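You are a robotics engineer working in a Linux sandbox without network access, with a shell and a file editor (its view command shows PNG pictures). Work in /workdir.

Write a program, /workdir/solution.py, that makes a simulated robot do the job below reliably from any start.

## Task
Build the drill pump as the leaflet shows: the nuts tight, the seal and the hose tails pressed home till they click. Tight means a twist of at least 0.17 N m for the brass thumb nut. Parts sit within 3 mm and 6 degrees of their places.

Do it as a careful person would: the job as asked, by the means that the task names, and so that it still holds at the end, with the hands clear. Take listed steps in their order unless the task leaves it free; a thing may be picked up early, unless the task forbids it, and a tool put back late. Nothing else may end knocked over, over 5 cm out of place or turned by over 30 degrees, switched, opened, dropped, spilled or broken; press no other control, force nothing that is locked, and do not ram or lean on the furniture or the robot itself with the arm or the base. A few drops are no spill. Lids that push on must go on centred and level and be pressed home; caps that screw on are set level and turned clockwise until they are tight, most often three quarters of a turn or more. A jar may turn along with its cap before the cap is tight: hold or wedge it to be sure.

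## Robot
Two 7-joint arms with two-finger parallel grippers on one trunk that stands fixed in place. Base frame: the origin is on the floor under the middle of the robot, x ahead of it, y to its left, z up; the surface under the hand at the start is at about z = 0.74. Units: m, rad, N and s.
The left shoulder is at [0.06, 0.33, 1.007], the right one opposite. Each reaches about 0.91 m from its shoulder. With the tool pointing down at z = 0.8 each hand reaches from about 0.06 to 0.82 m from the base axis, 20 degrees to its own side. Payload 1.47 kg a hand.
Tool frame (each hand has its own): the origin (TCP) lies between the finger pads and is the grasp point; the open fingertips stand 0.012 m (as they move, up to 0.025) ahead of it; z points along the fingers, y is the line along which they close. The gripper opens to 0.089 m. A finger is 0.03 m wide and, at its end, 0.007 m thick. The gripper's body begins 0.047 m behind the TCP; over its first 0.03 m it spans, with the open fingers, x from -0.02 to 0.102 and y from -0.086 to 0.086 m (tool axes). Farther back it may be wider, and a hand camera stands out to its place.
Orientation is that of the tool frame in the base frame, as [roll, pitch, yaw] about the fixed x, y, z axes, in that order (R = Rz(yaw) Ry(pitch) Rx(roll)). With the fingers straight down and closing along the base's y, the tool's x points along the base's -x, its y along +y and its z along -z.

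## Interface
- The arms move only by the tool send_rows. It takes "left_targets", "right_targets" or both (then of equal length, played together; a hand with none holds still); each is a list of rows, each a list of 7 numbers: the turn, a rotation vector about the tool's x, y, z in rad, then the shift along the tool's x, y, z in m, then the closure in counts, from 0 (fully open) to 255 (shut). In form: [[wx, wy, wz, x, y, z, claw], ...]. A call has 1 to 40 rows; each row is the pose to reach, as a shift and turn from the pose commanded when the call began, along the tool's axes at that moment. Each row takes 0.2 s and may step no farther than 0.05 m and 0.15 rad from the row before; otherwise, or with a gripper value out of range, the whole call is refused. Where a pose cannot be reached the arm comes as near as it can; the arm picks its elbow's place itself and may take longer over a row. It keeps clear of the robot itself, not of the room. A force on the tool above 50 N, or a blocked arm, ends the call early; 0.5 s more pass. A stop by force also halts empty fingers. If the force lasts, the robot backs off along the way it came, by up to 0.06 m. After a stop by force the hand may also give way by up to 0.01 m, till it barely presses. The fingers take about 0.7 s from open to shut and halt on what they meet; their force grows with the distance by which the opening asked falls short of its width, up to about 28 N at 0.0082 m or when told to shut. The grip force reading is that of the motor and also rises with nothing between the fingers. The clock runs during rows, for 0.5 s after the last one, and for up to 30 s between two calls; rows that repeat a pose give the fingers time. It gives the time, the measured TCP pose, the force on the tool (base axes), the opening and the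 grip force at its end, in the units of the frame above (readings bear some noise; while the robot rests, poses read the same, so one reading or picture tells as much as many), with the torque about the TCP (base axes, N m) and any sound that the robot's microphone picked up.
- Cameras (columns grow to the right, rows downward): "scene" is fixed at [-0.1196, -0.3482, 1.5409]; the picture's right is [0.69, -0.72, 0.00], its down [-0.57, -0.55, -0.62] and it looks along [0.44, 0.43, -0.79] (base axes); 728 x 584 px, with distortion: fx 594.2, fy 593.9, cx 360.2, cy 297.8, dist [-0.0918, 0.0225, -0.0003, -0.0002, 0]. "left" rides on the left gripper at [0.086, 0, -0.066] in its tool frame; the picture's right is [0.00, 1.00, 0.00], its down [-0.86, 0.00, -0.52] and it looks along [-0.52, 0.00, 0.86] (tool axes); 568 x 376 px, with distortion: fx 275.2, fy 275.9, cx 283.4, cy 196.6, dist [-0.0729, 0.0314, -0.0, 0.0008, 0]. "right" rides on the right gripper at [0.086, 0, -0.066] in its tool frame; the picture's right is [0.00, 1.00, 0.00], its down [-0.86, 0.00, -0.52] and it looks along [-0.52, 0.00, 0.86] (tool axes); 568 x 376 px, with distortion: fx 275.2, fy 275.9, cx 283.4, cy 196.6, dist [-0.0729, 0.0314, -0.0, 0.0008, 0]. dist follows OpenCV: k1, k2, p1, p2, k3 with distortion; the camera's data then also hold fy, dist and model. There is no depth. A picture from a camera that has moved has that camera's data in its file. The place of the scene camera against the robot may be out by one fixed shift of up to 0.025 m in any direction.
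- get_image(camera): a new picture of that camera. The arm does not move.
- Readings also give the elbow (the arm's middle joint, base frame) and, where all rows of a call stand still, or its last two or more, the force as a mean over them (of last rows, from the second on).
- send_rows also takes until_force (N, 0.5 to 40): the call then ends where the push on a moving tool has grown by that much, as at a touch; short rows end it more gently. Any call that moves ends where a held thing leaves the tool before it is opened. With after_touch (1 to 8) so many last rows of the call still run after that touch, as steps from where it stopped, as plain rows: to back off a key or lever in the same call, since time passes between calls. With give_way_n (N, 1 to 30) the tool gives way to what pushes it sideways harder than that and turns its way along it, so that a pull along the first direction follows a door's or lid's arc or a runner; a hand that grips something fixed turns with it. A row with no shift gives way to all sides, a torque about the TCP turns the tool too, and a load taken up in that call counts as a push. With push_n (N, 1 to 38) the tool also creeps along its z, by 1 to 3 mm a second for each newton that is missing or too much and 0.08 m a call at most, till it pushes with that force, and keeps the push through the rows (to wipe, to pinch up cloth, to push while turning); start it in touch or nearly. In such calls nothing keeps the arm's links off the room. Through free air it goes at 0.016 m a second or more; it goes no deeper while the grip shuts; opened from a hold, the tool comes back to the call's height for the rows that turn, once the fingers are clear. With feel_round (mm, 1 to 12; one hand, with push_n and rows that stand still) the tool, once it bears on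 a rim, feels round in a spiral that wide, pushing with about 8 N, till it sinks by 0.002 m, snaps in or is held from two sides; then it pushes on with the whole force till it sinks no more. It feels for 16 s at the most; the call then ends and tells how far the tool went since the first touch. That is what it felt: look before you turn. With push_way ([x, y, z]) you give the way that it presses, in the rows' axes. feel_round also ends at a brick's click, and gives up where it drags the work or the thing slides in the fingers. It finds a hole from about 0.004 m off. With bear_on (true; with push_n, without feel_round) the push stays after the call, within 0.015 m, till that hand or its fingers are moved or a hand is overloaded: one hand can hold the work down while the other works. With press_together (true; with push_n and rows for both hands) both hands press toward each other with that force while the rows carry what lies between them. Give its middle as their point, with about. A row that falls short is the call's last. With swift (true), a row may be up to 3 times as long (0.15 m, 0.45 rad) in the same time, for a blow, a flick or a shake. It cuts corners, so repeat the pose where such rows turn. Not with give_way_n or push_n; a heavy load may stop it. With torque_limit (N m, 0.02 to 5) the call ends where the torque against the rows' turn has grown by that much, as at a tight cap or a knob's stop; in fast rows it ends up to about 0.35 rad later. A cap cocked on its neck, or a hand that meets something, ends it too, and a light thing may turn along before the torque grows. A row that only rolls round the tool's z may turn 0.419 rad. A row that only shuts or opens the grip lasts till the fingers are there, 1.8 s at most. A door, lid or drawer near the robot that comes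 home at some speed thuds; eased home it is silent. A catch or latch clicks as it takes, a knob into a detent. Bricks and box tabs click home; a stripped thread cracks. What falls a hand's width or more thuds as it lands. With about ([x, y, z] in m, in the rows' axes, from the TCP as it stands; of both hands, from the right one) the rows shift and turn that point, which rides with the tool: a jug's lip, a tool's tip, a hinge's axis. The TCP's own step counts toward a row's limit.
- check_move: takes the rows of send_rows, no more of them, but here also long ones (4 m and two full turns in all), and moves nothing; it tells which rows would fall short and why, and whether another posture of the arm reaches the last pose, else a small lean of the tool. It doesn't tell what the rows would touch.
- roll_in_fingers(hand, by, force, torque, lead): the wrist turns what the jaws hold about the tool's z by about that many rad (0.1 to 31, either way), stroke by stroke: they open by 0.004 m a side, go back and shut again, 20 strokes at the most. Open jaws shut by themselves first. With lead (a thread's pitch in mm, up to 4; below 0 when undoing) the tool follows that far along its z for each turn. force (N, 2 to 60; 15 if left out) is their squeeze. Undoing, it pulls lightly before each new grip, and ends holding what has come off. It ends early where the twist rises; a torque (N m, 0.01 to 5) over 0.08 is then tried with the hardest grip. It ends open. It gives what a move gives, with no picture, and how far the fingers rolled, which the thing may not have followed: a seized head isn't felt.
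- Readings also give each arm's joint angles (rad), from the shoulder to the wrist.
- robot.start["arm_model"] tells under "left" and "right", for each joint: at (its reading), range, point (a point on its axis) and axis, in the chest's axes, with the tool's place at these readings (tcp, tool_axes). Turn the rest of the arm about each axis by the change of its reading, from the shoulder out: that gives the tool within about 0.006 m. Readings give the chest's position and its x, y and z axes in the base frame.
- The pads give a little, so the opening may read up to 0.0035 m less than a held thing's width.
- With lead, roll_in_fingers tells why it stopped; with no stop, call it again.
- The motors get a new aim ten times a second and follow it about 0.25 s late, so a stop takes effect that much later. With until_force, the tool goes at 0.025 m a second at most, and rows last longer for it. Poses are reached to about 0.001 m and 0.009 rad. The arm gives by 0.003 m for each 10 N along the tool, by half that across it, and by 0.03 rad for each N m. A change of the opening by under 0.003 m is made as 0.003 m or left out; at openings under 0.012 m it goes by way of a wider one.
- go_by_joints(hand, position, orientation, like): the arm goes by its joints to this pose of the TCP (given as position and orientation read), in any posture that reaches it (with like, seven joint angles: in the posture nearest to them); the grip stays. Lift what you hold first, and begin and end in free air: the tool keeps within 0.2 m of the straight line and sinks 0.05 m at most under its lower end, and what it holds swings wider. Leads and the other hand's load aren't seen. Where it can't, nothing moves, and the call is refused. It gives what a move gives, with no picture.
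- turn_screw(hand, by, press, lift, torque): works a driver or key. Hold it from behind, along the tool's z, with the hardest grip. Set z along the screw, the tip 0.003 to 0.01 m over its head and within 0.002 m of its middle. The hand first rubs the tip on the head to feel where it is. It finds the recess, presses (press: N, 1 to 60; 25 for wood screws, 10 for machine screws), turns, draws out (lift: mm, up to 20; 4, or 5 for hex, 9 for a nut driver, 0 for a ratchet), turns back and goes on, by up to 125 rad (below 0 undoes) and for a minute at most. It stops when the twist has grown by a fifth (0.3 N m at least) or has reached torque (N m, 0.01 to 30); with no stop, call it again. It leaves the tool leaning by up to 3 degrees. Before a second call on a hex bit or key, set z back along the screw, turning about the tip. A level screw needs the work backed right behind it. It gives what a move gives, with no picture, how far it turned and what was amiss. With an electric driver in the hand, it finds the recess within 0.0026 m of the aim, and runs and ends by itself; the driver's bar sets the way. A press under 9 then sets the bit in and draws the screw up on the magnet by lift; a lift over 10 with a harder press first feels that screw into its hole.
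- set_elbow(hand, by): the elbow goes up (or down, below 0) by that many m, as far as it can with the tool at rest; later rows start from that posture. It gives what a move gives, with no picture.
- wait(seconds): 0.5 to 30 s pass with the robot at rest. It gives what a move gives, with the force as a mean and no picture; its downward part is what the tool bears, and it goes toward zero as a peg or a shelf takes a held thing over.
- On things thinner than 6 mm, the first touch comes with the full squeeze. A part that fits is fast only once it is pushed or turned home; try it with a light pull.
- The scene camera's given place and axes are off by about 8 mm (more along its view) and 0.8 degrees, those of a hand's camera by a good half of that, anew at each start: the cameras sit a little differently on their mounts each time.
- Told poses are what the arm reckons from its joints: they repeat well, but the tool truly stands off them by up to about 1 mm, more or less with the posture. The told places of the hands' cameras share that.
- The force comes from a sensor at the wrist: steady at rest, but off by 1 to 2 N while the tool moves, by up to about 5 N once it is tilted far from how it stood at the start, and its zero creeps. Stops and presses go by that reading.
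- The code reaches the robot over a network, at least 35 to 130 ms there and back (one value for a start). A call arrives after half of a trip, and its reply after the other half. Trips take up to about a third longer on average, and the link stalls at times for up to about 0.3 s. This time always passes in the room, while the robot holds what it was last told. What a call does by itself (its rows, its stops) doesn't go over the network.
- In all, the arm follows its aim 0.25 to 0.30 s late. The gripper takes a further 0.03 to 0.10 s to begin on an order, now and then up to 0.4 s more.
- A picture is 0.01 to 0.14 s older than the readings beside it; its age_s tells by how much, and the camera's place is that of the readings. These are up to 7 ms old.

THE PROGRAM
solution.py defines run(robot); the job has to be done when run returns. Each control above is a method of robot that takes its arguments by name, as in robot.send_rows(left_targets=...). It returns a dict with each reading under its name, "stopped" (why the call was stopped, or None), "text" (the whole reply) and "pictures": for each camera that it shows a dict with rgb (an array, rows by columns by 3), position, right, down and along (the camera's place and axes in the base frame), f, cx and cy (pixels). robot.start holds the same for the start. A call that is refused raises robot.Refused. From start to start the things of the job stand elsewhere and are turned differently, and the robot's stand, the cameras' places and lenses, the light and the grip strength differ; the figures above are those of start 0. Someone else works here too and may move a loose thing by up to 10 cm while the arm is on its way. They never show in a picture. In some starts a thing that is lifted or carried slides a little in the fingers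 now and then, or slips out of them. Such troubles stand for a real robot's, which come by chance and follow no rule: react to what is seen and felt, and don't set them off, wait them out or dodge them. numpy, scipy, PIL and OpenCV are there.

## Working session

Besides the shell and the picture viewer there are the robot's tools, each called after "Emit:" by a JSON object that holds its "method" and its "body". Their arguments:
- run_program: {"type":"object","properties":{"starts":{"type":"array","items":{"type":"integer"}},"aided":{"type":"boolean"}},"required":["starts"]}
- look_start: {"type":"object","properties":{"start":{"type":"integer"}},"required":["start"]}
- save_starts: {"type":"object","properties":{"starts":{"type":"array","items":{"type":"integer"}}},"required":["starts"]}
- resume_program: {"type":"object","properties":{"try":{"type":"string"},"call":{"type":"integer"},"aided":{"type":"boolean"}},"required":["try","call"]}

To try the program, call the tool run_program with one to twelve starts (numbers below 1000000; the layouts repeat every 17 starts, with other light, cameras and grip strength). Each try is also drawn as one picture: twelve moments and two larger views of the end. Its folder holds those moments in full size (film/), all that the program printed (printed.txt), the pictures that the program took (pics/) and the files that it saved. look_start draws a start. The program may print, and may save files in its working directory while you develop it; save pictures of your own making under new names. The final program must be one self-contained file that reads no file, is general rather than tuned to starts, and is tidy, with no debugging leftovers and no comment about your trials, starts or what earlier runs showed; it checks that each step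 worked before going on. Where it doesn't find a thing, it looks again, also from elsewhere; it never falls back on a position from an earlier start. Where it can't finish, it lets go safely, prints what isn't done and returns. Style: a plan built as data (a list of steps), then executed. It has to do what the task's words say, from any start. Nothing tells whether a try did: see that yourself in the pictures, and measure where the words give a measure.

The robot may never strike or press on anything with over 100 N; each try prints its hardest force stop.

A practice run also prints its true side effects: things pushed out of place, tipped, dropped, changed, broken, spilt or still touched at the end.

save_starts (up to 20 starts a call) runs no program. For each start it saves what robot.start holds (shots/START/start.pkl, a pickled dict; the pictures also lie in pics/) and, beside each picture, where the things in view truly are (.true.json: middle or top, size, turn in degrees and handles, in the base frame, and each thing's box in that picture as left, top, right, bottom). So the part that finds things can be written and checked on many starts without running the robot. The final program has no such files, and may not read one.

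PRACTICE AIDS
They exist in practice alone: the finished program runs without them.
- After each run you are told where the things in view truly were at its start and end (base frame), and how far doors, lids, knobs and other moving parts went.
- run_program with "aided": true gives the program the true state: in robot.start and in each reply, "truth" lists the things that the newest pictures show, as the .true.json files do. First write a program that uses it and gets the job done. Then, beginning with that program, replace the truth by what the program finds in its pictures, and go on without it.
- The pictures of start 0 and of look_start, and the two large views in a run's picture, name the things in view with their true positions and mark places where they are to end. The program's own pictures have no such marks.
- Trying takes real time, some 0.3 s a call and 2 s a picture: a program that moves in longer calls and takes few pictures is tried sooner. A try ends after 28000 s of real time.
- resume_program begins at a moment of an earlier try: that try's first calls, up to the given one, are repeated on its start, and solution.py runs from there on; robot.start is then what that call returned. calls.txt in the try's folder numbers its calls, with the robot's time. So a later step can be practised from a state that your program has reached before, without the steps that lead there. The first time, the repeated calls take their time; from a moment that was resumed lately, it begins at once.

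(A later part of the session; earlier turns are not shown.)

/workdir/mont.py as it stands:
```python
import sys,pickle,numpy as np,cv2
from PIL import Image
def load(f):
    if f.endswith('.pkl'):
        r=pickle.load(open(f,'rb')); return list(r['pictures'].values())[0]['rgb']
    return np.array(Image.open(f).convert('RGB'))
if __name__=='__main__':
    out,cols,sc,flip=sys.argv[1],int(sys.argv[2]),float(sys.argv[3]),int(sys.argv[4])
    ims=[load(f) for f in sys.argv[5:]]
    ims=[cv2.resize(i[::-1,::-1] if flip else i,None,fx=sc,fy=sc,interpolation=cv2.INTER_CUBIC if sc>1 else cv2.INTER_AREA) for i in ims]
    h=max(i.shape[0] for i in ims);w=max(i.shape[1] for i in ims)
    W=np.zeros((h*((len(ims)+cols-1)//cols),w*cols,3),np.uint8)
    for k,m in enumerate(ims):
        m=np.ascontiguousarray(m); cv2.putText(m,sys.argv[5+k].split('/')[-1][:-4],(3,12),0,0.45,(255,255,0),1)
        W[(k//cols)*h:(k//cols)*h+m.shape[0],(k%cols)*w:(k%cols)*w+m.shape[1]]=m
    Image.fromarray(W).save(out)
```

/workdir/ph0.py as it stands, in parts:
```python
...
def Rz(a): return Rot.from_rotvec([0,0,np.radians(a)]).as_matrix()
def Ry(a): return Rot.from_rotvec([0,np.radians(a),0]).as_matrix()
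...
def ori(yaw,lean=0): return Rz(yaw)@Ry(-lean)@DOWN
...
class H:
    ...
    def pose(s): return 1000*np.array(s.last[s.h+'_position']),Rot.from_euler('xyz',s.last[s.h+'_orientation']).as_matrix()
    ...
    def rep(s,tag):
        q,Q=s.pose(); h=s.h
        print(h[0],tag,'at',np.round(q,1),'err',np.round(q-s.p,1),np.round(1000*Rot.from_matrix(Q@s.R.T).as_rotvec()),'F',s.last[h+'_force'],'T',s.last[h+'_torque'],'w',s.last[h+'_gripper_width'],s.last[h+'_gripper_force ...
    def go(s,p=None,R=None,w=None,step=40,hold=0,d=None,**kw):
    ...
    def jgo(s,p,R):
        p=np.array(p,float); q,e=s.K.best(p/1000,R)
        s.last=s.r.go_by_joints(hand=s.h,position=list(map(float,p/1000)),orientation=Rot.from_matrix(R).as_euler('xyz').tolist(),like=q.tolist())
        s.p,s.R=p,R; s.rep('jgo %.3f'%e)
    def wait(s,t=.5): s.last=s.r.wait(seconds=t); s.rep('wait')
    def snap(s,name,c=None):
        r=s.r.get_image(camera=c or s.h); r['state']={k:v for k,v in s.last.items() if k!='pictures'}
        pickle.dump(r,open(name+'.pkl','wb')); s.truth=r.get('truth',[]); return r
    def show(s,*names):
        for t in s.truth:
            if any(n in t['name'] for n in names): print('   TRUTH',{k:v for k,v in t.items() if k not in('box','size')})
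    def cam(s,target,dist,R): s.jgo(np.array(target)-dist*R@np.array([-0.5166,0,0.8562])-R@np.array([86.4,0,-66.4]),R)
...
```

View /workdir/v/a.png

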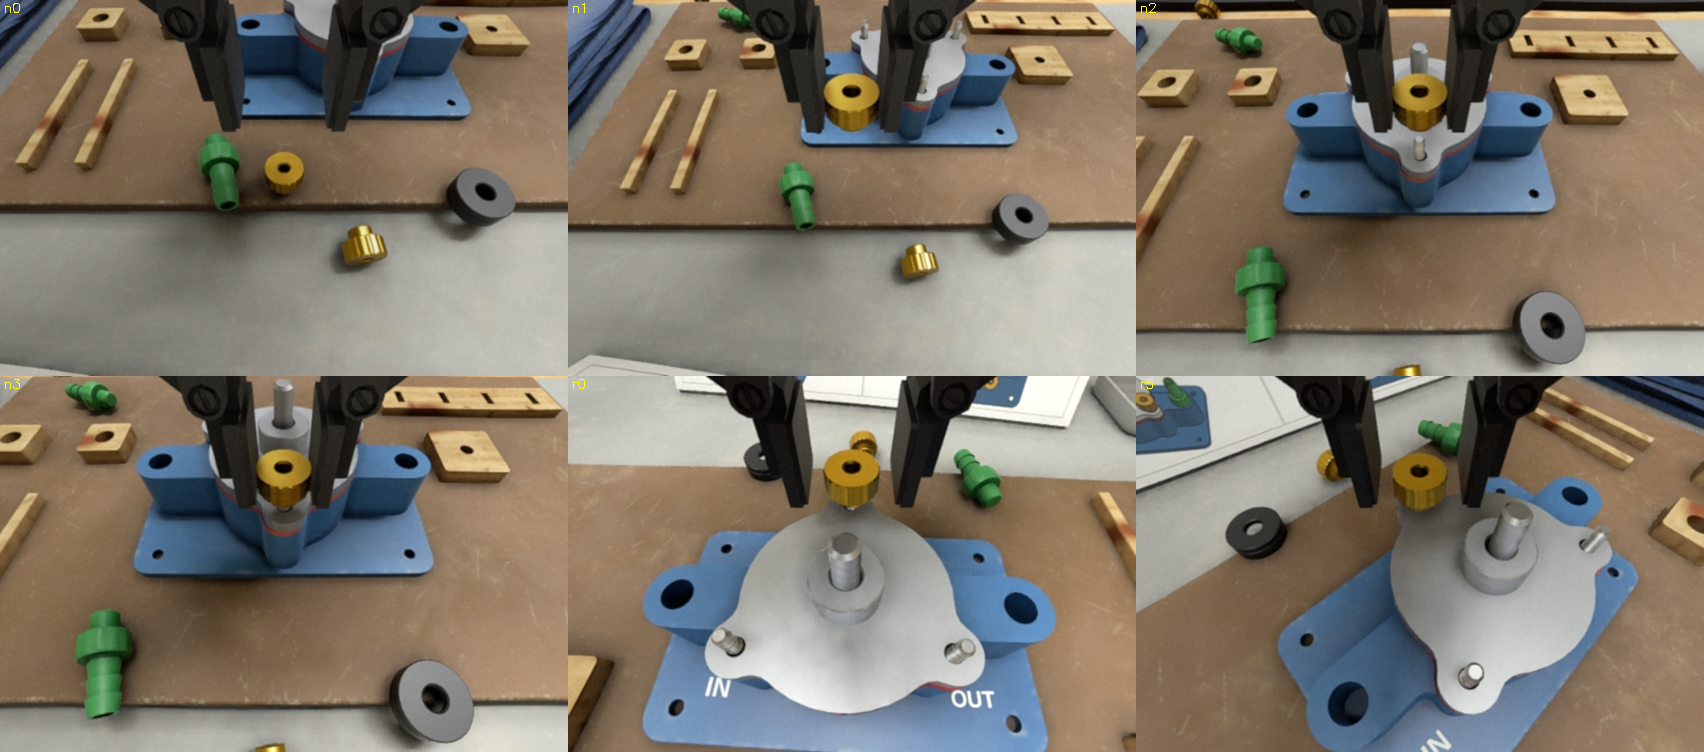

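```bash
cd /workdir && cat > tD.py <<'E'
def run(robot):
    L=H(robot,'left'); R=H(robot,'right'); B=np.array([425,20,752.])
    t0=time.time()
    L.last=robot.roll_in_fingers(hand='left',by=31,force=15,torque=0.25,lead=1); L.rep('roll'); print(time.time()-t0); L.snap('r'); L.show('nut','body')
    L.last=robot.roll_in_fingers(hand='left',by=3,force=15,torque=0.25,lead=1); L.rep('roll'); L.snap('r1'); L.show('nut','body')
    L.p,L.R=L.pose(); L.w=36; L.go(d=[0,0,70])
    N=np.array([554,90,752.]); o=ori(180)
    L.jgo(N+[0,0,90],o); L.go(w=50); L.snap('s0'); L.show('seal')
    L.go(N+[0,0,4+24.6],until_force=4); L.go(w=0); L.go(d=[0,0,130]); L.snap('s1'); L.show('seal')
    L.jgo(B+[0,0,86+28.6+15],o); L.snap('s2'); L.show('seal','body')
    L.go(B+[0,0,50+28.6],until_force=4); L.wait(); L.snap('s3'); L.show('seal','body')
    for f in (5,5,5,5):
        L.go(d=[0,0,-15],until_force=f); L.wait(); L.snap('s4'); L.show('seal')
        if abs(L.last['left_force'][2])>25: break
    print(time.time()-t0)
E
cat ph0.py tD.py > solution.py
```

```text
(no output)
```

Emit:
{"method": "resume_program", "body": {"try": "runs/007_start0", "call": 119, "aided": true}}

```text
start 0: the program ran to its end; ended at 382 s after 29 calls; force stops 0; side effects: vp seal is still touched; picture: runs/008_start0/film.png
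truly, at the start (base frame, m): pump rotor middle [0.277, -0.025, 0.791], turned 117.0 degrees; pump vane middle [0.29, 0.27, 0.764], turned 0.0 degrees; pump vane middle [0.29, 0.225, 0.764], turned 0.0 degrees; pump vane middle [0.29, 0.18, 0.764], turned 0.0 degrees; pump vane middle [0.29, 0.135, 0.764], turned 0.0 degrees; pump gasket middle [0.477, -0.185, 0.763], turned -90.0 degrees; pump cover middle [0.541, 0.209, 0.763], turned 65.0 degrees; brass thumb nut middle [0.54, -0.031, 0.761], turned 85.0 degrees; brass thumb nut middle [0.581, 0.014, 0.751], turned 97.0 degrees; brass thumb nut middle [0.209, -0.246, 0.751], turned 98.0 degrees; shaft seal middle [0.554, 0.09, 0.758], turned 69.0 degrees; hose tail middle [0.541, -0.075, 0.764], turned 17.0 degrees; hose tail middle [0.298, -0.172, 0.764], turned -110.0 degrees; pump body middle [0.426, 0.02, 0.784], turned -90.0 degrees; pump parts board middle [0.39, 0.02, 0.753], turned -90.0 degrees; chalk reel middle [0.495, -0.366, 0.794], turned -78.0 degrees
truly, at the end (base frame, m): pump rotor middle [0.425, 0.021, 0.798], turned 90.0 degrees; pump gasket middle [0.432, 0.021, 0.794], turned -90.0 degrees; pump cover middle [0.422, 0.027, 0.806], turned 31.0 degrees; brass thumb nut middle [0.471, 0.021, 0.811], turned 67.0 degrees; brass thumb nut middle [0.581, 0.014, 0.751], turned 97.0 degrees; brass thumb nut middle [0.209, -0.246, 0.751], turned 98.0 degrees; shaft seal middle [0.426, 0.02, 0.834], turned 70.0 degrees; hose tail middle [0.537, -0.069, 0.764], turned 107.0 degrees; hose tail middle [0.295, -0.163, 0.765], turned 160.0 degrees; pump body middle [0.426, 0.021, 0.784], turned -89.0 degrees; pump parts board middle [0.39, 0.02, 0.753], turned -90.0 degrees; earplug box middle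 [0.375, -0.365, 0.791], turned -98.0 degrees; folded blue work t-shirt middle [0.404, -0.449, 0.769], turned -89.0 degrees; folded blue work t-shirt middle [0.421, -0.444, 0.749], turned -91.0 degrees; chalk reel middle [0.495, -0.366, 0.794], turned -78.0 degrees; drill pump leaflet middle [0.758, 0.007, 0.873], turned -97.0 degrees
}
   TRUTH {'name': 'shaft seal', 'centre': [0.425, 0.021, 0.834], 'yaw': 69.0, 'tilt': 1, 'foot_top_z': [0.827, 0.841]}
   TRUTH {'name': 'pump body', 'centre': [0.426, 0.021, 0.784], 'yaw': -89.0, 'tilt': 0, 'foot_top_z': [0.752, 0.816]}
l go{'until_force': 5} at [426.   20.1 856.6] err [ 0.7 -0.6 15.6] [ 0. -0.  0.] F [0.5, -0.3, 0.0] T [0.04, 0.07, 0.0] w 0.0337 27.6 t 373.1 ["stopped in row 1 (left hand): the force on the tool changed by as much as was asked; the commanded pose now lies on the row's line, as far along as the tool got"] {}
l wait at [425.9  20.1 856.7] err [-0.1  0.   0.1] [ 0. -0.  0.] F [0.5, -0.4, 0.0] T [0.04, 0.07, 0.0] w 0.0337 28.2 t 374.3 [] {}
   TRUTH {'name': 'shaft seal', 'centre': [0.426, 0.02, 0.835], 'yaw': 70.0, 'tilt': 4, 'foot_top_z': [0.826, 0.843]}
l go{'until_force': 5} at [425.9  20.1 856.1] err [-0.1  0.  14.5] [ 0.  2. -0.] F [-0.3, 0.3, 0.3] T [0.04, 0.07, 0.0] w 0.0337 27.8 t 375.5 ["stopped in row 1 (left hand): the force on the tool changed by as much as was asked; the commanded pose now lies on the row's line, as far along as the tool got"] {}
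l wait at [425.9  20.  856.2] err [ 0.  -0.1  0.1] [-2.  0.  0.] F [0.3, -0.3, 0.2] T [0.03, 0.07, 0.01] w 0.0337 27.5 t 376.6 [] {}
   TRUTH {'name': 'shaft seal', 'centre': [0.426, 0.02, 0.834], 'yaw': 70.0, 'tilt': 4, 'foot_top_z': [0.826, 0.842]}
l go{'until_force': 5} at [425.6  20.3 855.7] err [-0.3  0.2 14.6] [ 0. -0.  0.] F [0.1, 0.1, 0.2] T [0.04, 0.1, 0.0] w 0.0337 27.5 t 377.9 ["stopped in row 1 (left hand): the force on the tool changed by as much as was asked; the commanded pose now lies on the row's line, as far along as the tool got"] {}
l wait at [425.7  20.2 855.8] err [ 0.1 -0.1  0.1] [ 0. -0.  0.] F [-0.1, 0.1, 0.2] T [0.04, 0.08, 0.0] w 0.0337 27.9 t 379.0 [] {}
   TRUTH {'name': 'shaft seal', 'centre': [0.426, 0.02, 0.834], 'yaw': 70.0, 'tilt': 5, 'foot_top_z': [0.826, 0.842]}
l go{'until_force': 5} at [426.   20.  856.2] err [ 0.4 -0.3 15.5] [ 0. -0.  0.] F [0.4, -0.3, -0.3] T [0.04, 0.07, 0.0] w 0.0337 28.6 t 380.2 ["stopped in row 1 (left hand): the force on the tool changed by as much as was asked; the commanded pose now lies on the row's line, as far along as the tool got"] {}
l wait at [425.7  20.1 855.6] err [-0.3  0.1 -0.6] [ 0. -0.  0.] F [0.4, -0.1, -0.2] T [0.02, 0.06, 0.0] w 0.0337 27.8 t 381.3 [] {}
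   TRUTH {'name': 'shaft seal', 'centre': [0.426, 0.02, 0.834], 'yaw': 70.0, 'tilt': 5, 'foot_top_z': [0.826, 0.842]}
195.09553050994873
```

```bash
cd /workdir && grep -v -E "0.581|0.209|hose" runs/008_start0/printed.txt | cut -c1-420; tail -3 runs/008_start0/calls.txt; python3 mont.py v/a.png 3 1 1 runs/008_start0/{r,s0,s1,s2,s3,s4}.pkl
```

```text
l roll at [470.6  21.8 837.5] err [ 0.2  1.1 -2.8] [   2.   -1. -180.] F [0.7, -0.6, 0.0] T [0.09, 0.11, 0.0] w 0.0353 0.1 t 334.2 ['fingers rolled: 19.024', 'strokes: 7'] {'fingers rolled': 19.024, 'strokes': 7}
118.35635566711426
   TRUTH {'name': 'brass thumb nut', 'centre': [0.471, 0.021, 0.811], 'yaw': 92.0, 'tilt': 0, 'foot_top_z': [0.802, 0.82]}
   TRUTH {'name': 'pump body', 'centre': [0.426, 0.021, 0.784], 'yaw': -89.0, 'tilt': 0, 'foot_top_z': [0.752, 0.816]}
l roll at [470.7  21.7 837.2] err [ 0.3  1.  -3.1] [-7.00e+00  1.00e+00  2.27e+03] F [0.6, -0.4, 0.1] T [0.07, 0.11, 0.0] w 0.0347 0.0 t 355.7 ['fingers rolled: 0.628', 'strokes: 2', 'stopped: the twist at the wrist rose to the torque asked for'] {'fingers rolled': 0.628, 'strokes': 2}
   TRUTH {'name': 'brass thumb nut', 'centre': [0.471, 0.021, 0.811], 'yaw': 67.0, 'tilt': 0, 'foot_top_z': [0.802, 0.82]}
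   TRUTH {'name': 'pump body', 'centre': [0.426, 0.021, 0.784], 'yaw': -89.0, 'tilt': 0, 'foot_top_z': [0.752, 0.816]}
l go at [470.3  22.  907.3] err [-0.4  0.3  0.1] [-2.  0. -0.] F [0.7, -0.1, -0.2] T [0.01, 0.11, 0.0] w 0.0347 0.1 t 356.9 [] {}
l jgo 0.000 at [554.1  90.5 842.2] err [0.1 0.5 0.2] [-2.  0.  0.] F [0.7, -0.5, 0.2] T [0.06, 0.12, 0.0] w 0.0347 0.0 t 359.3 [] {}
l go at [553.8  90.5 842.1] err [-0.2  0.5  0.1] [ 0. -0.  0.] F [0.5, -0.4, 0.1] T [0.06, 0.08, 0.0] w 0.0502 0.1 t 360.4 [] {}
   TRUTH {'name': 'shaft seal', 'centre': [0.554, 0.09, 0.758], 'yaw': 69.0, 'tilt': 0, 'foot_top_z': [0.752, 0.765]}
l go{'until_force': 4} at [553.6  90.5 780.8] err [-0.4  0.5  0.2] [ 0. -0.  0.] F [0.2, -0.4, 0.2] T [0.05, 0.04, 0.01] w 0.0502 0.2 t 363.6 [] {}
l go at [553.6  90.5 780.9] err [-0.4  0.5  0.3] [ 0. -0.  0.] F [0.3, -0.4, 0.2] T [0.05, 0.05, 0.01] w 0.0337 27.6 t 364.9 [] {}
l go at [553.4  90.2 910.5] err [-0.6  0.2 -0.1] [ 0.  2. -0.] F [0.4, -0.3, -0.3] T [0.04, 0.07, 0.0] w 0.0337 27.5 t 366.4 [] {}
   TRUTH {'name': 'shaft seal', 'centre': [0.554, 0.09, 0.889], 'yaw': 69.0, 'tilt': 1, 'foot_top_z': [0.882, 0.895]}
l jgo 0.000 at [425.7  20.6 881.9] err [0.7 0.6 0.3] [ 0. -0.  0.] F [0.6, -0.2, 0.1] T [0.02, 0.1, 0.01] w 0.0337 27.3 t 368.6 [] {}
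   TRUTH {'name': 'shaft seal', 'centre': [0.426, 0.021, 0.86], 'yaw': 69.0, 'tilt': 1, 'foot_top_z': [0.853, 0.866]}
   TRUTH {'name': 'pump body', 'centre': [0.426, 0.021, 0.784], 'yaw': -89.0, 'tilt': 0, 'foot_top_z': [0.752, 0.816]}
l go{'until_force': 4} at [425.3  20.7 856. ] err [ 0.3  0.7 25.4] [ 0.  2. -0.] F [0.0, -0.1, 0.1] T [0.05, 0.08, 0.0] w 0.0337 27.4 t 370.8 ["stopped in row 2 (left hand): the force on the tool changed by as much as was asked; the commanded pose now lies on the row's line, as far along as the tool got"] {}
l wait at [425.3  20.6 856.2] err [ 0.  -0.1  0.2] [ 0.  2. -0.] F [-0.4, 0.2, -0.2] T [0.05, 0.1, 0.0] w 0.0337 27.9 t 371.9 [] {}
   TRUTH {'name': 'shaft seal', 'centre': [0.425, 0.021, 0.834], 'yaw': 69.0, 'tilt': 1, 'foot_top_z': [0.827, 0.841]}
   TRUTH {'name': 'pump body', 'centre': [0.426, 0.021, 0.784], 'yaw': -89.0, 'tilt': 0, 'foot_top_z': [0.752, 0.816]}
l go{'until_force': 5} at [426.   20.1 856.6] err [ 0.7 -0.6 15.6] [ 0. -0.  0.] F [0.5, -0.3, 0.0] T [0.04, 0.07, 0.0] w 0.0337 27.6 t 373.1 ["stopped in row 1 (left hand): the force on the tool changed by as much as was asked; the commanded pose now lies on the row's line, as far along as the tool got"] {}
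l wait at [425.9  20.1 856.7] err [-0.1  0.   0.1] [ 0. -0.  0.] F [0.5, -0.4, 0.0] T [0.04, 0.07, 0.0] w 0.0337 28.2 t 374.3 [] {}
   TRUTH {'name': 'shaft seal', 'centre': [0.426, 0.02, 0.835], 'yaw': 70.0, 'tilt': 4, 'foot_top_z': [0.826, 0.843]}
l go{'until_force': 5} at [425.9  20.1 856.1] err [-0.1  0.  14.5] [ 0.  2. -0.] F [-0.3, 0.3, 0.3] T [0.04, 0.07, 0.0] w 0.0337 27.8 t 375.5 ["stopped in row 1 (left hand): the force on the tool changed by as much as was asked; the commanded pose now lies on the row's line, as far along as the tool got"] {}
l wait at [425.9  20.  856.2] err [ 0.  -0.1  0.1] [-2.  0.  0.] F [0.3, -0.3, 0.2] T [0.03, 0.07, 0.01] w 0.0337 27.5 t 376.6 [] {}
   TRUTH {'name': 'shaft seal', 'centre': [0.426, 0.02, 0.834], 'yaw': 70.0, 'tilt': 4, 'foot_top_z': [0.826, 0.842]}
l go{'until_force': 5} at [425.6  20.3 855.7] err [-0.3  0.2 14.6] [ 0. -0.  0.] F [0.1, 0.1, 0.2] T [0.04, 0.1, 0.0] w 0.0337 27.5 t 377.9 ["stopped in row 1 (left hand): the force on the tool changed by as much as was asked; the commanded pose now lies on the row's line, as far along as the tool got"] {}
l wait at [425.7  20.2 855.8] err [ 0.1 -0.1  0.1] [ 0. -0.  0.] F [-0.1, 0.1, 0.2] T [0.04, 0.08, 0.0] w 0.0337 27.9 t 379.0 [] {}
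   TRUTH {'name': 'shaft seal', 'centre': [0.426, 0.02, 0.834], 'yaw': 70.0, 'tilt': 5, 'foot_top_z': [0.826, 0.842]}
l go{'until_force': 5} at [426.   20.  856.2] err [ 0.4 -0.3 15.5] [ 0. -0.  0.] F [0.4, -0.3, -0.3] T [0.04, 0.07, 0.0] w 0.0337 28.6 t 380.2 ["stopped in row 1 (left hand): the force on the tool changed by as much as was asked; the commanded pose now lies on the row's line, as far along as the tool got"] {}
l wait at [425.7  20.1 855.6] err [-0.3  0.1 -0.6] [ 0. -0.  0.] F [0.4, -0.1, -0.2] T [0.02, 0.06, 0.0] w 0.0337 27.8 t 381.3 [] {}
   TRUTH {'name': 'shaft seal', 'centre': [0.426, 0.02, 0.834], 'yaw': 70.0, 'tilt': 5, 'foot_top_z': [0.826, 0.842]}
195.09553050994873
146 380.2 s send_rows
147 381.3 s wait
148 381.5 s get_image
```

View /workdir/v/a.png

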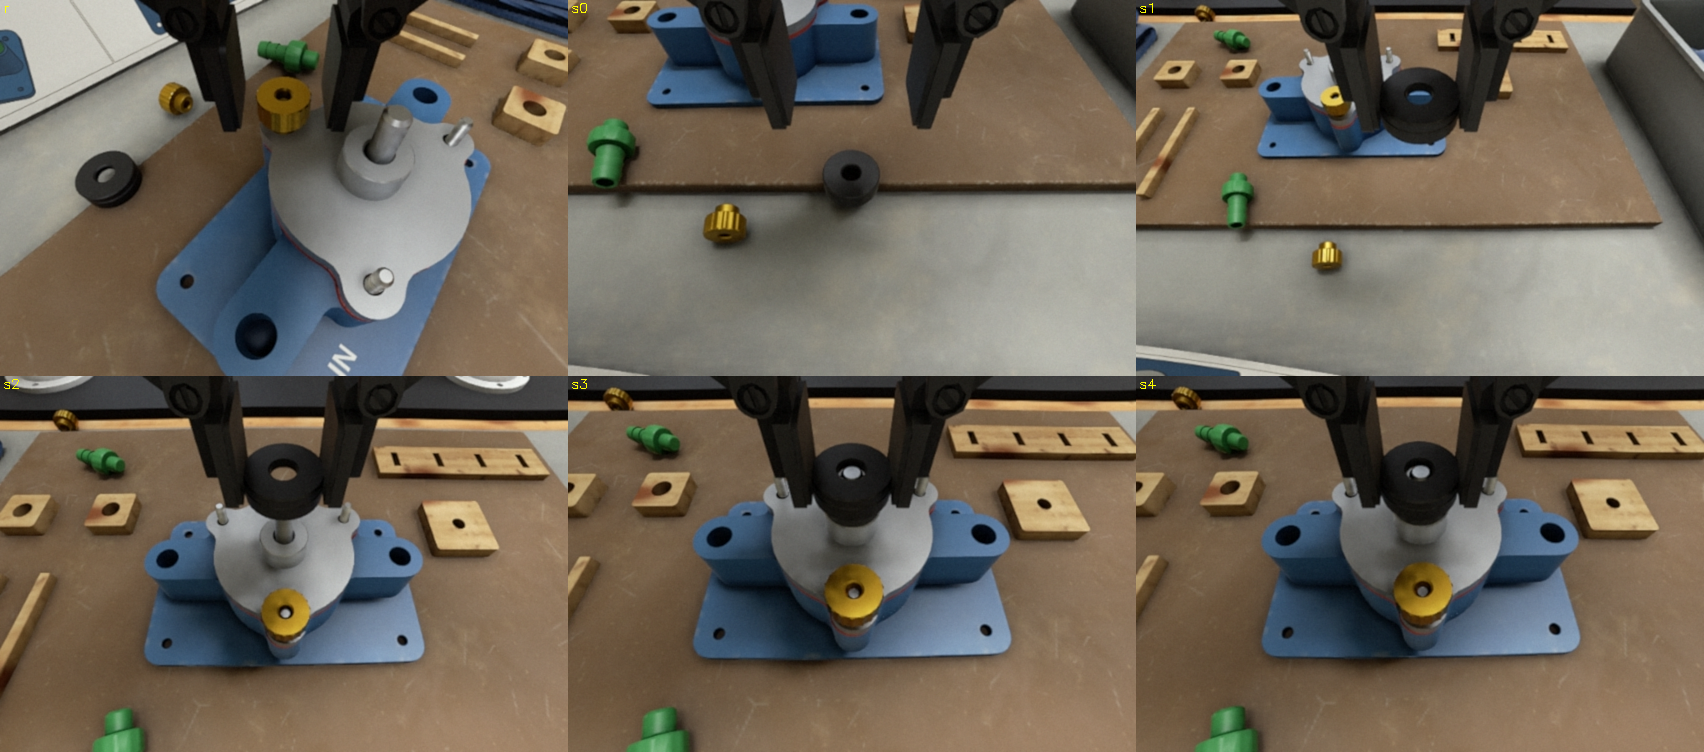

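```bash
cd /workdir && cat > tE.py <<'E'
def run(robot):
    L=H(robot,'left'); R=H(robot,'right'); B=np.array([425,20.5,752.])
    t0=time.time()
    for f in (12,20,30):
        L.go(d=[0,0,-14],until_force=f); L.snap('s%d'%f); L.show('seal','body')
    L.go(w=45); L.go(d=[0,0,60]); L.snap('s5'); L.show('seal')
    print(time.time()-t0)
    R.cam([295,-163,760],130,ori(90,-31)); R.snap('t0'); R.show('tail')
E
cat ph0.py tE.py > solution.py
```

```text
(no output)
```

Emit:
{"method": "resume_program", "body": {"try": "runs/008_start0", "call": 136, "aided": true}}

```text
start 0: the program ran to its end; ended at 382 s after 11 calls; force stops 0; side effects: none; picture: runs/009_start0/film.png
truly, at the start (base frame, m): pump rotor middle [0.277, -0.025, 0.791], turned 117.0 degrees; pump vane middle [0.29, 0.27, 0.764], turned 0.0 degrees; pump vane middle [0.29, 0.225, 0.764], turned 0.0 degrees; pump vane middle [0.29, 0.18, 0.764], turned 0.0 degrees; pump vane middle [0.29, 0.135, 0.764], turned 0.0 degrees; pump gasket middle [0.477, -0.185, 0.763], turned -90.0 degrees; pump cover middle [0.541, 0.209, 0.763], turned 65.0 degrees; brass thumb nut middle [0.54, -0.031, 0.761], turned 85.0 degrees; brass thumb nut middle [0.581, 0.014, 0.751], turned 97.0 degrees; brass thumb nut middle [0.209, -0.246, 0.751], turned 98.0 degrees; shaft seal middle [0.554, 0.09, 0.758], turned 69.0 degrees; hose tail middle [0.541, -0.075, 0.764], turned 17.0 degrees; hose tail middle [0.298, -0.172, 0.764], turned -110.0 degrees; pump body middle [0.426, 0.02, 0.784], turned -90.0 degrees; pump parts board middle [0.39, 0.02, 0.753], turned -90.0 degrees; chalk reel middle [0.495, -0.366, 0.794], turned -78.0 degrees
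truly, at the end (base frame, m): pump rotor middle [0.425, 0.021, 0.798], turned 90.0 degrees; pump gasket middle [0.432, 0.021, 0.794], turned -90.0 degrees; pump cover middle [0.422, 0.027, 0.806], turned 31.0 degrees; brass thumb nut middle [0.471, 0.021, 0.811], turned 67.0 degrees; brass thumb nut middle [0.209, -0.246, 0.751], turned 98.0 degrees; shaft seal middle [0.425, 0.021, 0.817], turned 73.0 degrees; hose tail middle [0.537, -0.069, 0.764], turned 107.0 degrees; hose tail middle [0.295, -0.163, 0.765], turned 160.0 degrees; pump body middle [0.426, 0.021, 0.784], turned -89.0 degrees; pump parts board middle [0.39, 0.02, 0.753], turned -90.0 degrees; earplug box middle [0.375, -0.365, 0.791], turned -98.0 degrees; chalk reel middle [0.495, -0.366, 0.794], turned -78.0 degrees; drill pump leaflet middle [0.758, 0.007, 0.873], turned -97.0 degrees; folded blue work t-shirt middle [0.421, -0.444, 0.749], turned -91.0 degrees; folded blue work t-shirt middle [0.404, -0.449, 0.769], turned -89.0 degrees; steel tray middle [0.675, -0.34, 0.751], turned -90.0 degrees
l go{'until_force': 12} at [426.1  20.4 855.9] err [ 0.7 -0.1 13.5] [-0.  2. -0.] F [-0.2, 0.2, 0.1] T [0.07, 0.08, -0.01] w 0.0337 27.8 t 373.3 ["stopped in row 1 (left hand): the force on the tool changed by as much as was asked; the commanded pose now lies on the row's line, as far along as the tool got"] {}
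   TRUTH {'name': 'shaft seal', 'centre': [0.426, 0.02, 0.834], 'yaw': 71.0, 'tilt': 5, 'foot_top_z': [0.826, 0.842]}
   TRUTH {'name': 'pump body', 'centre': [0.426, 0.021, 0.784], 'yaw': -89.0, 'tilt': 0, 'foot_top_z': [0.752, 0.816]}
l go{'until_force': 20} at [426.4  20.  856.2] err [ 0.3 -0.4 14.3] [-2.  0.  0.] F [0.6, -0.2, -0.2] T [0.02, 0.1, 0.0] w 0.0333 27.8 t 374.9 ["stopped in row 1 (left hand): the force on the tool changed by as much as was asked; the commanded pose now lies on the row's line, as far along as the tool got"] {}
   TRUTH {'name': 'shaft seal', 'centre': [0.426, 0.02, 0.834], 'yaw': 71.0, 'tilt': 6, 'foot_top_z': [0.826, 0.843]}
   TRUTH {'name': 'pump body', 'centre': [0.426, 0.021, 0.784], 'yaw': -89.0, 'tilt': 0, 'foot_top_z': [0.752, 0.816]}
l go{'until_force': 30} at [425.   20.2 841.3] err [-1.4  0.2 -0.9] [0. 0. 0.] F [1.1, 0.3, -0.1] T [0.04, 0.07, 0.0] w 0.0333 27.8 t 377.1 [] {}
   TRUTH {'name': 'shaft seal', 'centre': [0.425, 0.02, 0.82], 'yaw': 71.0, 'tilt': 6, 'foot_top_z': [0.811, 0.828]}
   TRUTH {'name': 'pump body', 'centre': [0.426, 0.021, 0.784], 'yaw': -89.0, 'tilt': 0, 'foot_top_z': [0.752, 0.816]}
l go at [425.   20.2 841.4] err [-1.4  0.2 -0.8] [0. 0. 0.] F [0.5, -0.2, 0.0] T [0.02, 0.08, 0.0] w 0.0449 0.1 t 378.3 [] {}
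l go at [424.6  20.7 901.1] err [-1.8  0.7 -1.1] [0. 0. 0.] F [0.5, -0.2, 0.1] T [0.03, 0.09, 0.0] w 0.0449 0.2 t 379.4 [] {}
   TRUTH {'name': 'shaft seal', 'centre': [0.425, 0.021, 0.817], 'yaw': 73.0, 'tilt': 0, 'foot_top_z': [0.811, 0.824]}
17.37237024307251
r jgo 0.000 at [ 295.2 -122.6  788.6] err [0.2 0.8 0. ] [-4.  1. -1.] F [-0.2, 0.7, 0.7] T [0.0, -0.03, 0.03] w 0.0888 0.0 t 382.2 [] {}
   TRUTH {'name': 'hose tail', 'centre': [0.537, -0.069, 0.764], 'yaw': 107.0, 'tilt': 90, 'foot_top_z': [0.747, 0.782]}
   TRUTH {'name': 'hose tail', 'centre': [0.295, -0.163, 0.765], 'yaw': 160.0, 'tilt': 90, 'foot_top_z': [0.748, 0.781]}
```

```bash
cd /workdir; cat runs/009_start0/printed.txt | cut -c1-420; sed -n '130,160p' runs/009_start0/calls.txt; python3 mont.py v/a.png 3 1 1 runs/009_start0/{s12,s20,s30,s5,t0}.pkl
```

```text
l go{'until_force': 12} at [426.1  20.4 855.9] err [ 0.7 -0.1 13.5] [-0.  2. -0.] F [-0.2, 0.2, 0.1] T [0.07, 0.08, -0.01] w 0.0337 27.8 t 373.3 ["stopped in row 1 (left hand): the force on the tool changed by as much as was asked; the commanded pose now lies on the row's line, as far along as the tool got"] {}
   TRUTH {'name': 'shaft seal', 'centre': [0.426, 0.02, 0.834], 'yaw': 71.0, 'tilt': 5, 'foot_top_z': [0.826, 0.842]}
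   TRUTH {'name': 'pump body', 'centre': [0.426, 0.021, 0.784], 'yaw': -89.0, 'tilt': 0, 'foot_top_z': [0.752, 0.816]}
l go{'until_force': 20} at [426.4  20.  856.2] err [ 0.3 -0.4 14.3] [-2.  0.  0.] F [0.6, -0.2, -0.2] T [0.02, 0.1, 0.0] w 0.0333 27.8 t 374.9 ["stopped in row 1 (left hand): the force on the tool changed by as much as was asked; the commanded pose now lies on the row's line, as far along as the tool got"] {}
   TRUTH {'name': 'shaft seal', 'centre': [0.426, 0.02, 0.834], 'yaw': 71.0, 'tilt': 6, 'foot_top_z': [0.826, 0.843]}
   TRUTH {'name': 'pump body', 'centre': [0.426, 0.021, 0.784], 'yaw': -89.0, 'tilt': 0, 'foot_top_z': [0.752, 0.816]}
l go{'until_force': 30} at [425.   20.2 841.3] err [-1.4  0.2 -0.9] [0. 0. 0.] F [1.1, 0.3, -0.1] T [0.04, 0.07, 0.0] w 0.0333 27.8 t 377.1 [] {}
   TRUTH {'name': 'shaft seal', 'centre': [0.425, 0.02, 0.82], 'yaw': 71.0, 'tilt': 6, 'foot_top_z': [0.811, 0.828]}
   TRUTH {'name': 'pump body', 'centre': [0.426, 0.021, 0.784], 'yaw': -89.0, 'tilt': 0, 'foot_top_z': [0.752, 0.816]}
l go at [425.   20.2 841.4] err [-1.4  0.2 -0.8] [0. 0. 0.] F [0.5, -0.2, 0.0] T [0.02, 0.08, 0.0] w 0.0449 0.1 t 378.3 [] {}
l go at [424.6  20.7 901.1] err [-1.8  0.7 -1.1] [0. 0. 0.] F [0.5, -0.2, 0.1] T [0.03, 0.09, 0.0] w 0.0449 0.2 t 379.4 [] {}
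   TRUTH {'name': 'shaft seal', 'centre': [0.425, 0.021, 0.817], 'yaw': 73.0, 'tilt': 0, 'foot_top_z': [0.811, 0.824]}
17.37237024307251
r jgo 0.000 at [ 295.2 -122.6  788.6] err [0.2 0.8 0. ] [-4.  1. -1.] F [-0.2, 0.7, 0.7] T [0.0, -0.03, 0.03] w 0.0888 0.0 t 382.2 [] {}
   TRUTH {'name': 'hose tail', 'centre': [0.537, -0.069, 0.764], 'yaw': 107.0, 'tilt': 90, 'foot_top_z': [0.747, 0.782]}
   TRUTH {'name': 'hose tail', 'centre': [0.295, -0.163, 0.765], 'yaw': 160.0, 'tilt': 90, 'foot_top_z': [0.748, 0.781]}
130 366.4 s send_rows
131 366.5 s get_image
132 368.6 s go_by_joints
133 368.7 s get_image
134 370.8 s send_rows
135 371.9 s wait
136 372.0 s get_image
137 373.3 s send_rows
138 373.4 s get_image
139 374.9 s send_rows
140 375.0 s get_image
141 377.1 s send_rows
142 377.2 s get_image
143 378.3 s send_rows
144 379.4 s send_rows
145 379.5 s get_image
146 382.2 s go_by_joints
147 382.4 s get_image
```

View /workdir/v/a.png

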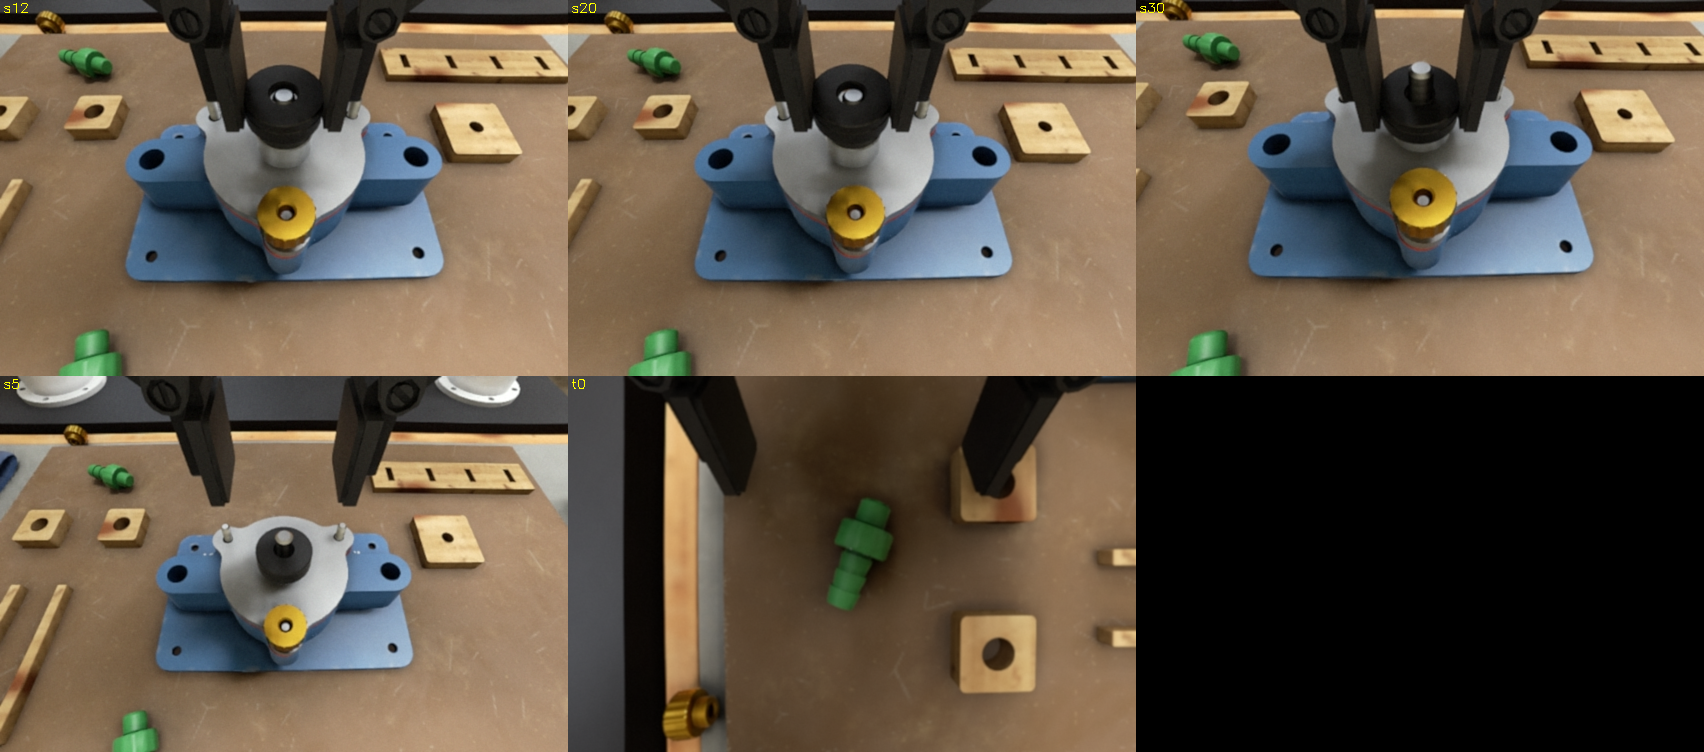

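```bash
cd /workdir && cat > tF.py <<'E'
def M(p,R):
    m=np.eye(4); m[:3,:3]=R; m[:3,3]=p; return m
def run(robot):
    L=H(robot,'left'); R=H(robot,'right'); B=np.array([425,20.8,752.])
    t0=time.time()
    L.go(B+[0,0,72+24.8+10],w=17); L.go(B+[0,0,72+24.8-5],until_force=4); L.go(d=[0,0,-16],until_force=35); print(L.last['text'][-300:]); L.go(d=[0,0,60]); L.snap('s6'); L.show('seal')
    L.jgo([300,450,1000],ori(270))
    a=Rz(-110)@[1,0,0]; T=M(np.array([295,-163,764.3])-25*a,Rz(-110)@Ry(90))
    o=ori(70,-20); tc=np.array([295,-163,752+7.1])+16*a; G=M(tc-24.7*o[:,2],o); g=np.linalg.inv(T)@G
    R.go(d=[0,0,60]); R.go(G[:3,3]-60*o[:,2],o,w=34); R.snap('t1'); R.show('tail'); R.go(G[:3,3],until_force=4); R.go(w=0); R.go(d=[0,0,130]); R.snap('t2'); R.show('tail')
    P=B+[1,-76,40]
    best=None
    for y in range(0,360,20):
        X=M(P+[0,0,20],Rz(y))@g; q,e=R.K.best(X[:3,3]/1000,X[:3,:3]); print(y,np.round(X[:3,2],2),np.round(q,2),round(e,3))
        if best is None or X[:3,2]@[.5,.87,0]>best[0]: best=(X[:3,2]@[.5,.87,0],X)
    X=best[1]; R.jgo(X[:3,3]+[0,0,30],X[:3,:3]); R.go(X[:3,3]-[0,0,15]); R.snap('t3'); R.show('tail','body'); R.snap('sc','scene')
    R.go(d=[0,0,-18],until_force=4); R.snap('t4'); R.show('tail','body')
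    print(time.time()-t0)
E
cat ph0.py tF.py > solution.py
```

```text
(no output)
```

Emit:
{"method": "resume_program", "body": {"try": "runs/009_start0", "call": 147, "aided": true}}

```text
start 0: the program crashed; ended at 399 s after 14 calls; force stops 0; side effects: vp tail1 is still touched; picture: runs/010_start0/film.png
truly, at the start (base frame, m): pump rotor middle [0.277, -0.025, 0.791], turned 117.0 degrees; pump vane middle [0.29, 0.27, 0.764], turned 0.0 degrees; pump vane middle [0.29, 0.225, 0.764], turned 0.0 degrees; pump vane middle [0.29, 0.18, 0.764], turned 0.0 degrees; pump vane middle [0.29, 0.135, 0.764], turned 0.0 degrees; pump gasket middle [0.477, -0.185, 0.763], turned -90.0 degrees; pump cover middle [0.541, 0.209, 0.763], turned 65.0 degrees; brass thumb nut middle [0.54, -0.031, 0.761], turned 85.0 degrees; brass thumb nut middle [0.581, 0.014, 0.751], turned 97.0 degrees; brass thumb nut middle [0.209, -0.246, 0.751], turned 98.0 degrees; shaft seal middle [0.554, 0.09, 0.758], turned 69.0 degrees; hose tail middle [0.541, -0.075, 0.764], turned 17.0 degrees; hose tail middle [0.298, -0.172, 0.764], turned -110.0 degrees; pump body middle [0.426, 0.02, 0.784], turned -90.0 degrees; pump parts board middle [0.39, 0.02, 0.753], turned -90.0 degrees; chalk reel middle [0.495, -0.366, 0.794], turned -78.0 degrees
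truly, at the end (base frame, m): pump rotor middle [0.425, 0.02, 0.798], turned 90.0 degrees; pump gasket middle [0.432, 0.021, 0.794], turned -90.0 degrees; pump cover middle [0.422, 0.027, 0.806], turned 31.0 degrees; brass thumb nut middle [0.471, 0.021, 0.811], turned 67.0 degrees; brass thumb nut middle [0.209, -0.246, 0.751], turned 98.0 degrees; shaft seal middle [0.425, 0.021, 0.816], turned 73.0 degrees; hose tail middle [0.537, -0.069, 0.764], turned 107.0 degrees; hose tail middle [0.297, -0.157, 0.895], turned 152.0 degrees; earplug box middle [0.375, -0.365, 0.791], turned -98.0 degrees; blue work t-shirt middle [0.449, 0.457, 0.79], its own corners (two of the hem, then the upper outer ends) [[0.406, 0.358, 0.746], [0.424, 0.39, 0.745], [0.489, 0.36, 0.774], [0.474, 0.36, 0.748]], the middle of its top edge [0.47, 0.516, 0.822], 12% lying open; pump parts board middle [0.39, 0.02, 0.753], turned -90.0 degrees; pump body middle [0.426, 0.021, 0.784], turned -89.0 degrees; grey laundry tub middle [0.455, 0.46, 0.782], turned -90.0 degrees; chalk reel middle [0.495, -0.366, 0.794], turned -78.0 degrees; folded blue work t-shirt middle [0.404, -0.449, 0.769], turned -89.0 degrees; folded blue work t-shirt middle [0.421, -0.444, 0.749], turned -91.0 degrees
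w': 107.0, 'tilt': 90, 'foot_top_z': [0.747, 0.782]}
   TRUTH {'name': 'hose tail', 'centre': [0.297, -0.157, 0.895], 'yaw': 152.0, 'tilt': 88, 'foot_top_z': [0.879, 0.911]}
0 [ 0.94 -0.    0.34] [ 1.26  0.78  0.    2.44 -1.86  1.94 -2.93] 0.039
20 [0.88 0.32 0.34] [ 1.09  0.77  0.    2.65 -2.3   2.12  2.93] 0.129
40 [0.72 0.6  0.34] [ 0.53  0.78  0.    2.75  2.92  2.31 -2.93] 0.089
60 [0.47 0.81 0.34] [ 0.12  0.77  0.    2.59  2.14  2.04 -2.93] 0.121
80 [0.16 0.93 0.34] [0.01 0.79 0.   2.36 1.75 1.92 2.93] 0.058
100 [-0.16  0.93  0.34] [ 0.    0.88  0.    2.07  1.47  1.95 -2.93] 0.003
120 [-0.47  0.81  0.34] [ 0.05  1.02  0.    1.73  1.26  2.07 -2.75] 0.0
140 [-0.72  0.6   0.34] [ 0.12  1.22  0.    1.31  1.12  2.27 -2.56] 0.0
160 [-0.88  0.32  0.34] [ 0.21  1.56  0.    0.68  1.15  2.56 -2.27] 0.0
180 [-0.94  0.    0.34] [ 0.29  1.72  0.    0.37  1.1   2.87 -2.16] 0.064
200 [-0.88 -0.32  0.34] [ 0.49  1.8   0.    0.07  0.4   2.99 -2.78] 0.11
220 [-0.72 -0.6   0.34] [ 0.67  1.49  0.    0.64 -0.03  2.82  2.93] 0.119
240 [-0.47 -0.81  0.34] [ 0.86  1.81  0.    0.07 -0.59  2.99  2.6 ] 0.105
260 [-0.16 -0.93  0.34] [ 1.    1.52  0.    0.68 -0.92  2.69  2.41] 0.042
280 [ 0.16 -0.93  0.34] [ 1.1   1.42  0.    0.93 -1.1   2.46  2.4 ] 0.0
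300 [ 0.47 -0.81  0.34] [ 1.19  1.15  0.    1.46 -1.16  2.2   2.62] 0.0
320 [ 0.72 -0.6   0.34] [ 1.26  0.97  0.    1.84 -1.32  2.02  2.81] 0.0
340 [ 0.88 -0.32  0.34] [ 1.29  0.85  0.    2.17 -1.55  1.93  2.93] 0.022
Traceback (most recent call last):
  File "solution.py", line 86, in run
    X=best[1]; R.jgo(X[:3,3]+[0,0,30],X[:3,:3]); R.go(X[:3,3]-[0,0,15]); R.snap('t3'); R.show('tail','body'); R.snap('sc','scene')
               ~~~~~^^^^^^^^^^^^^^^^^^^^^^^^^^^
  File "solution.py", line 60, in jgo
    s.last=s.r.go_by_joints(hand=s.h,position=list(map(float,p/1000)),orientation=Rot.from_matrix(R).as_euler('xyz').tolist(),like=q.tolist())
           ~~~~~~~~~~~~~~~~^^^^^^^^^^^^^^^^^^^^^^^^^^^^^^^^^^^^^^^^^^^^^^^^^^^^^^^^^^^^^^^^^^^^^^^^^^^^^^^^^^^^^^^^^^^^^^^^^^^^^^^^^^^^^^^^^^^
Refused: it found no way there; nothing moved
```

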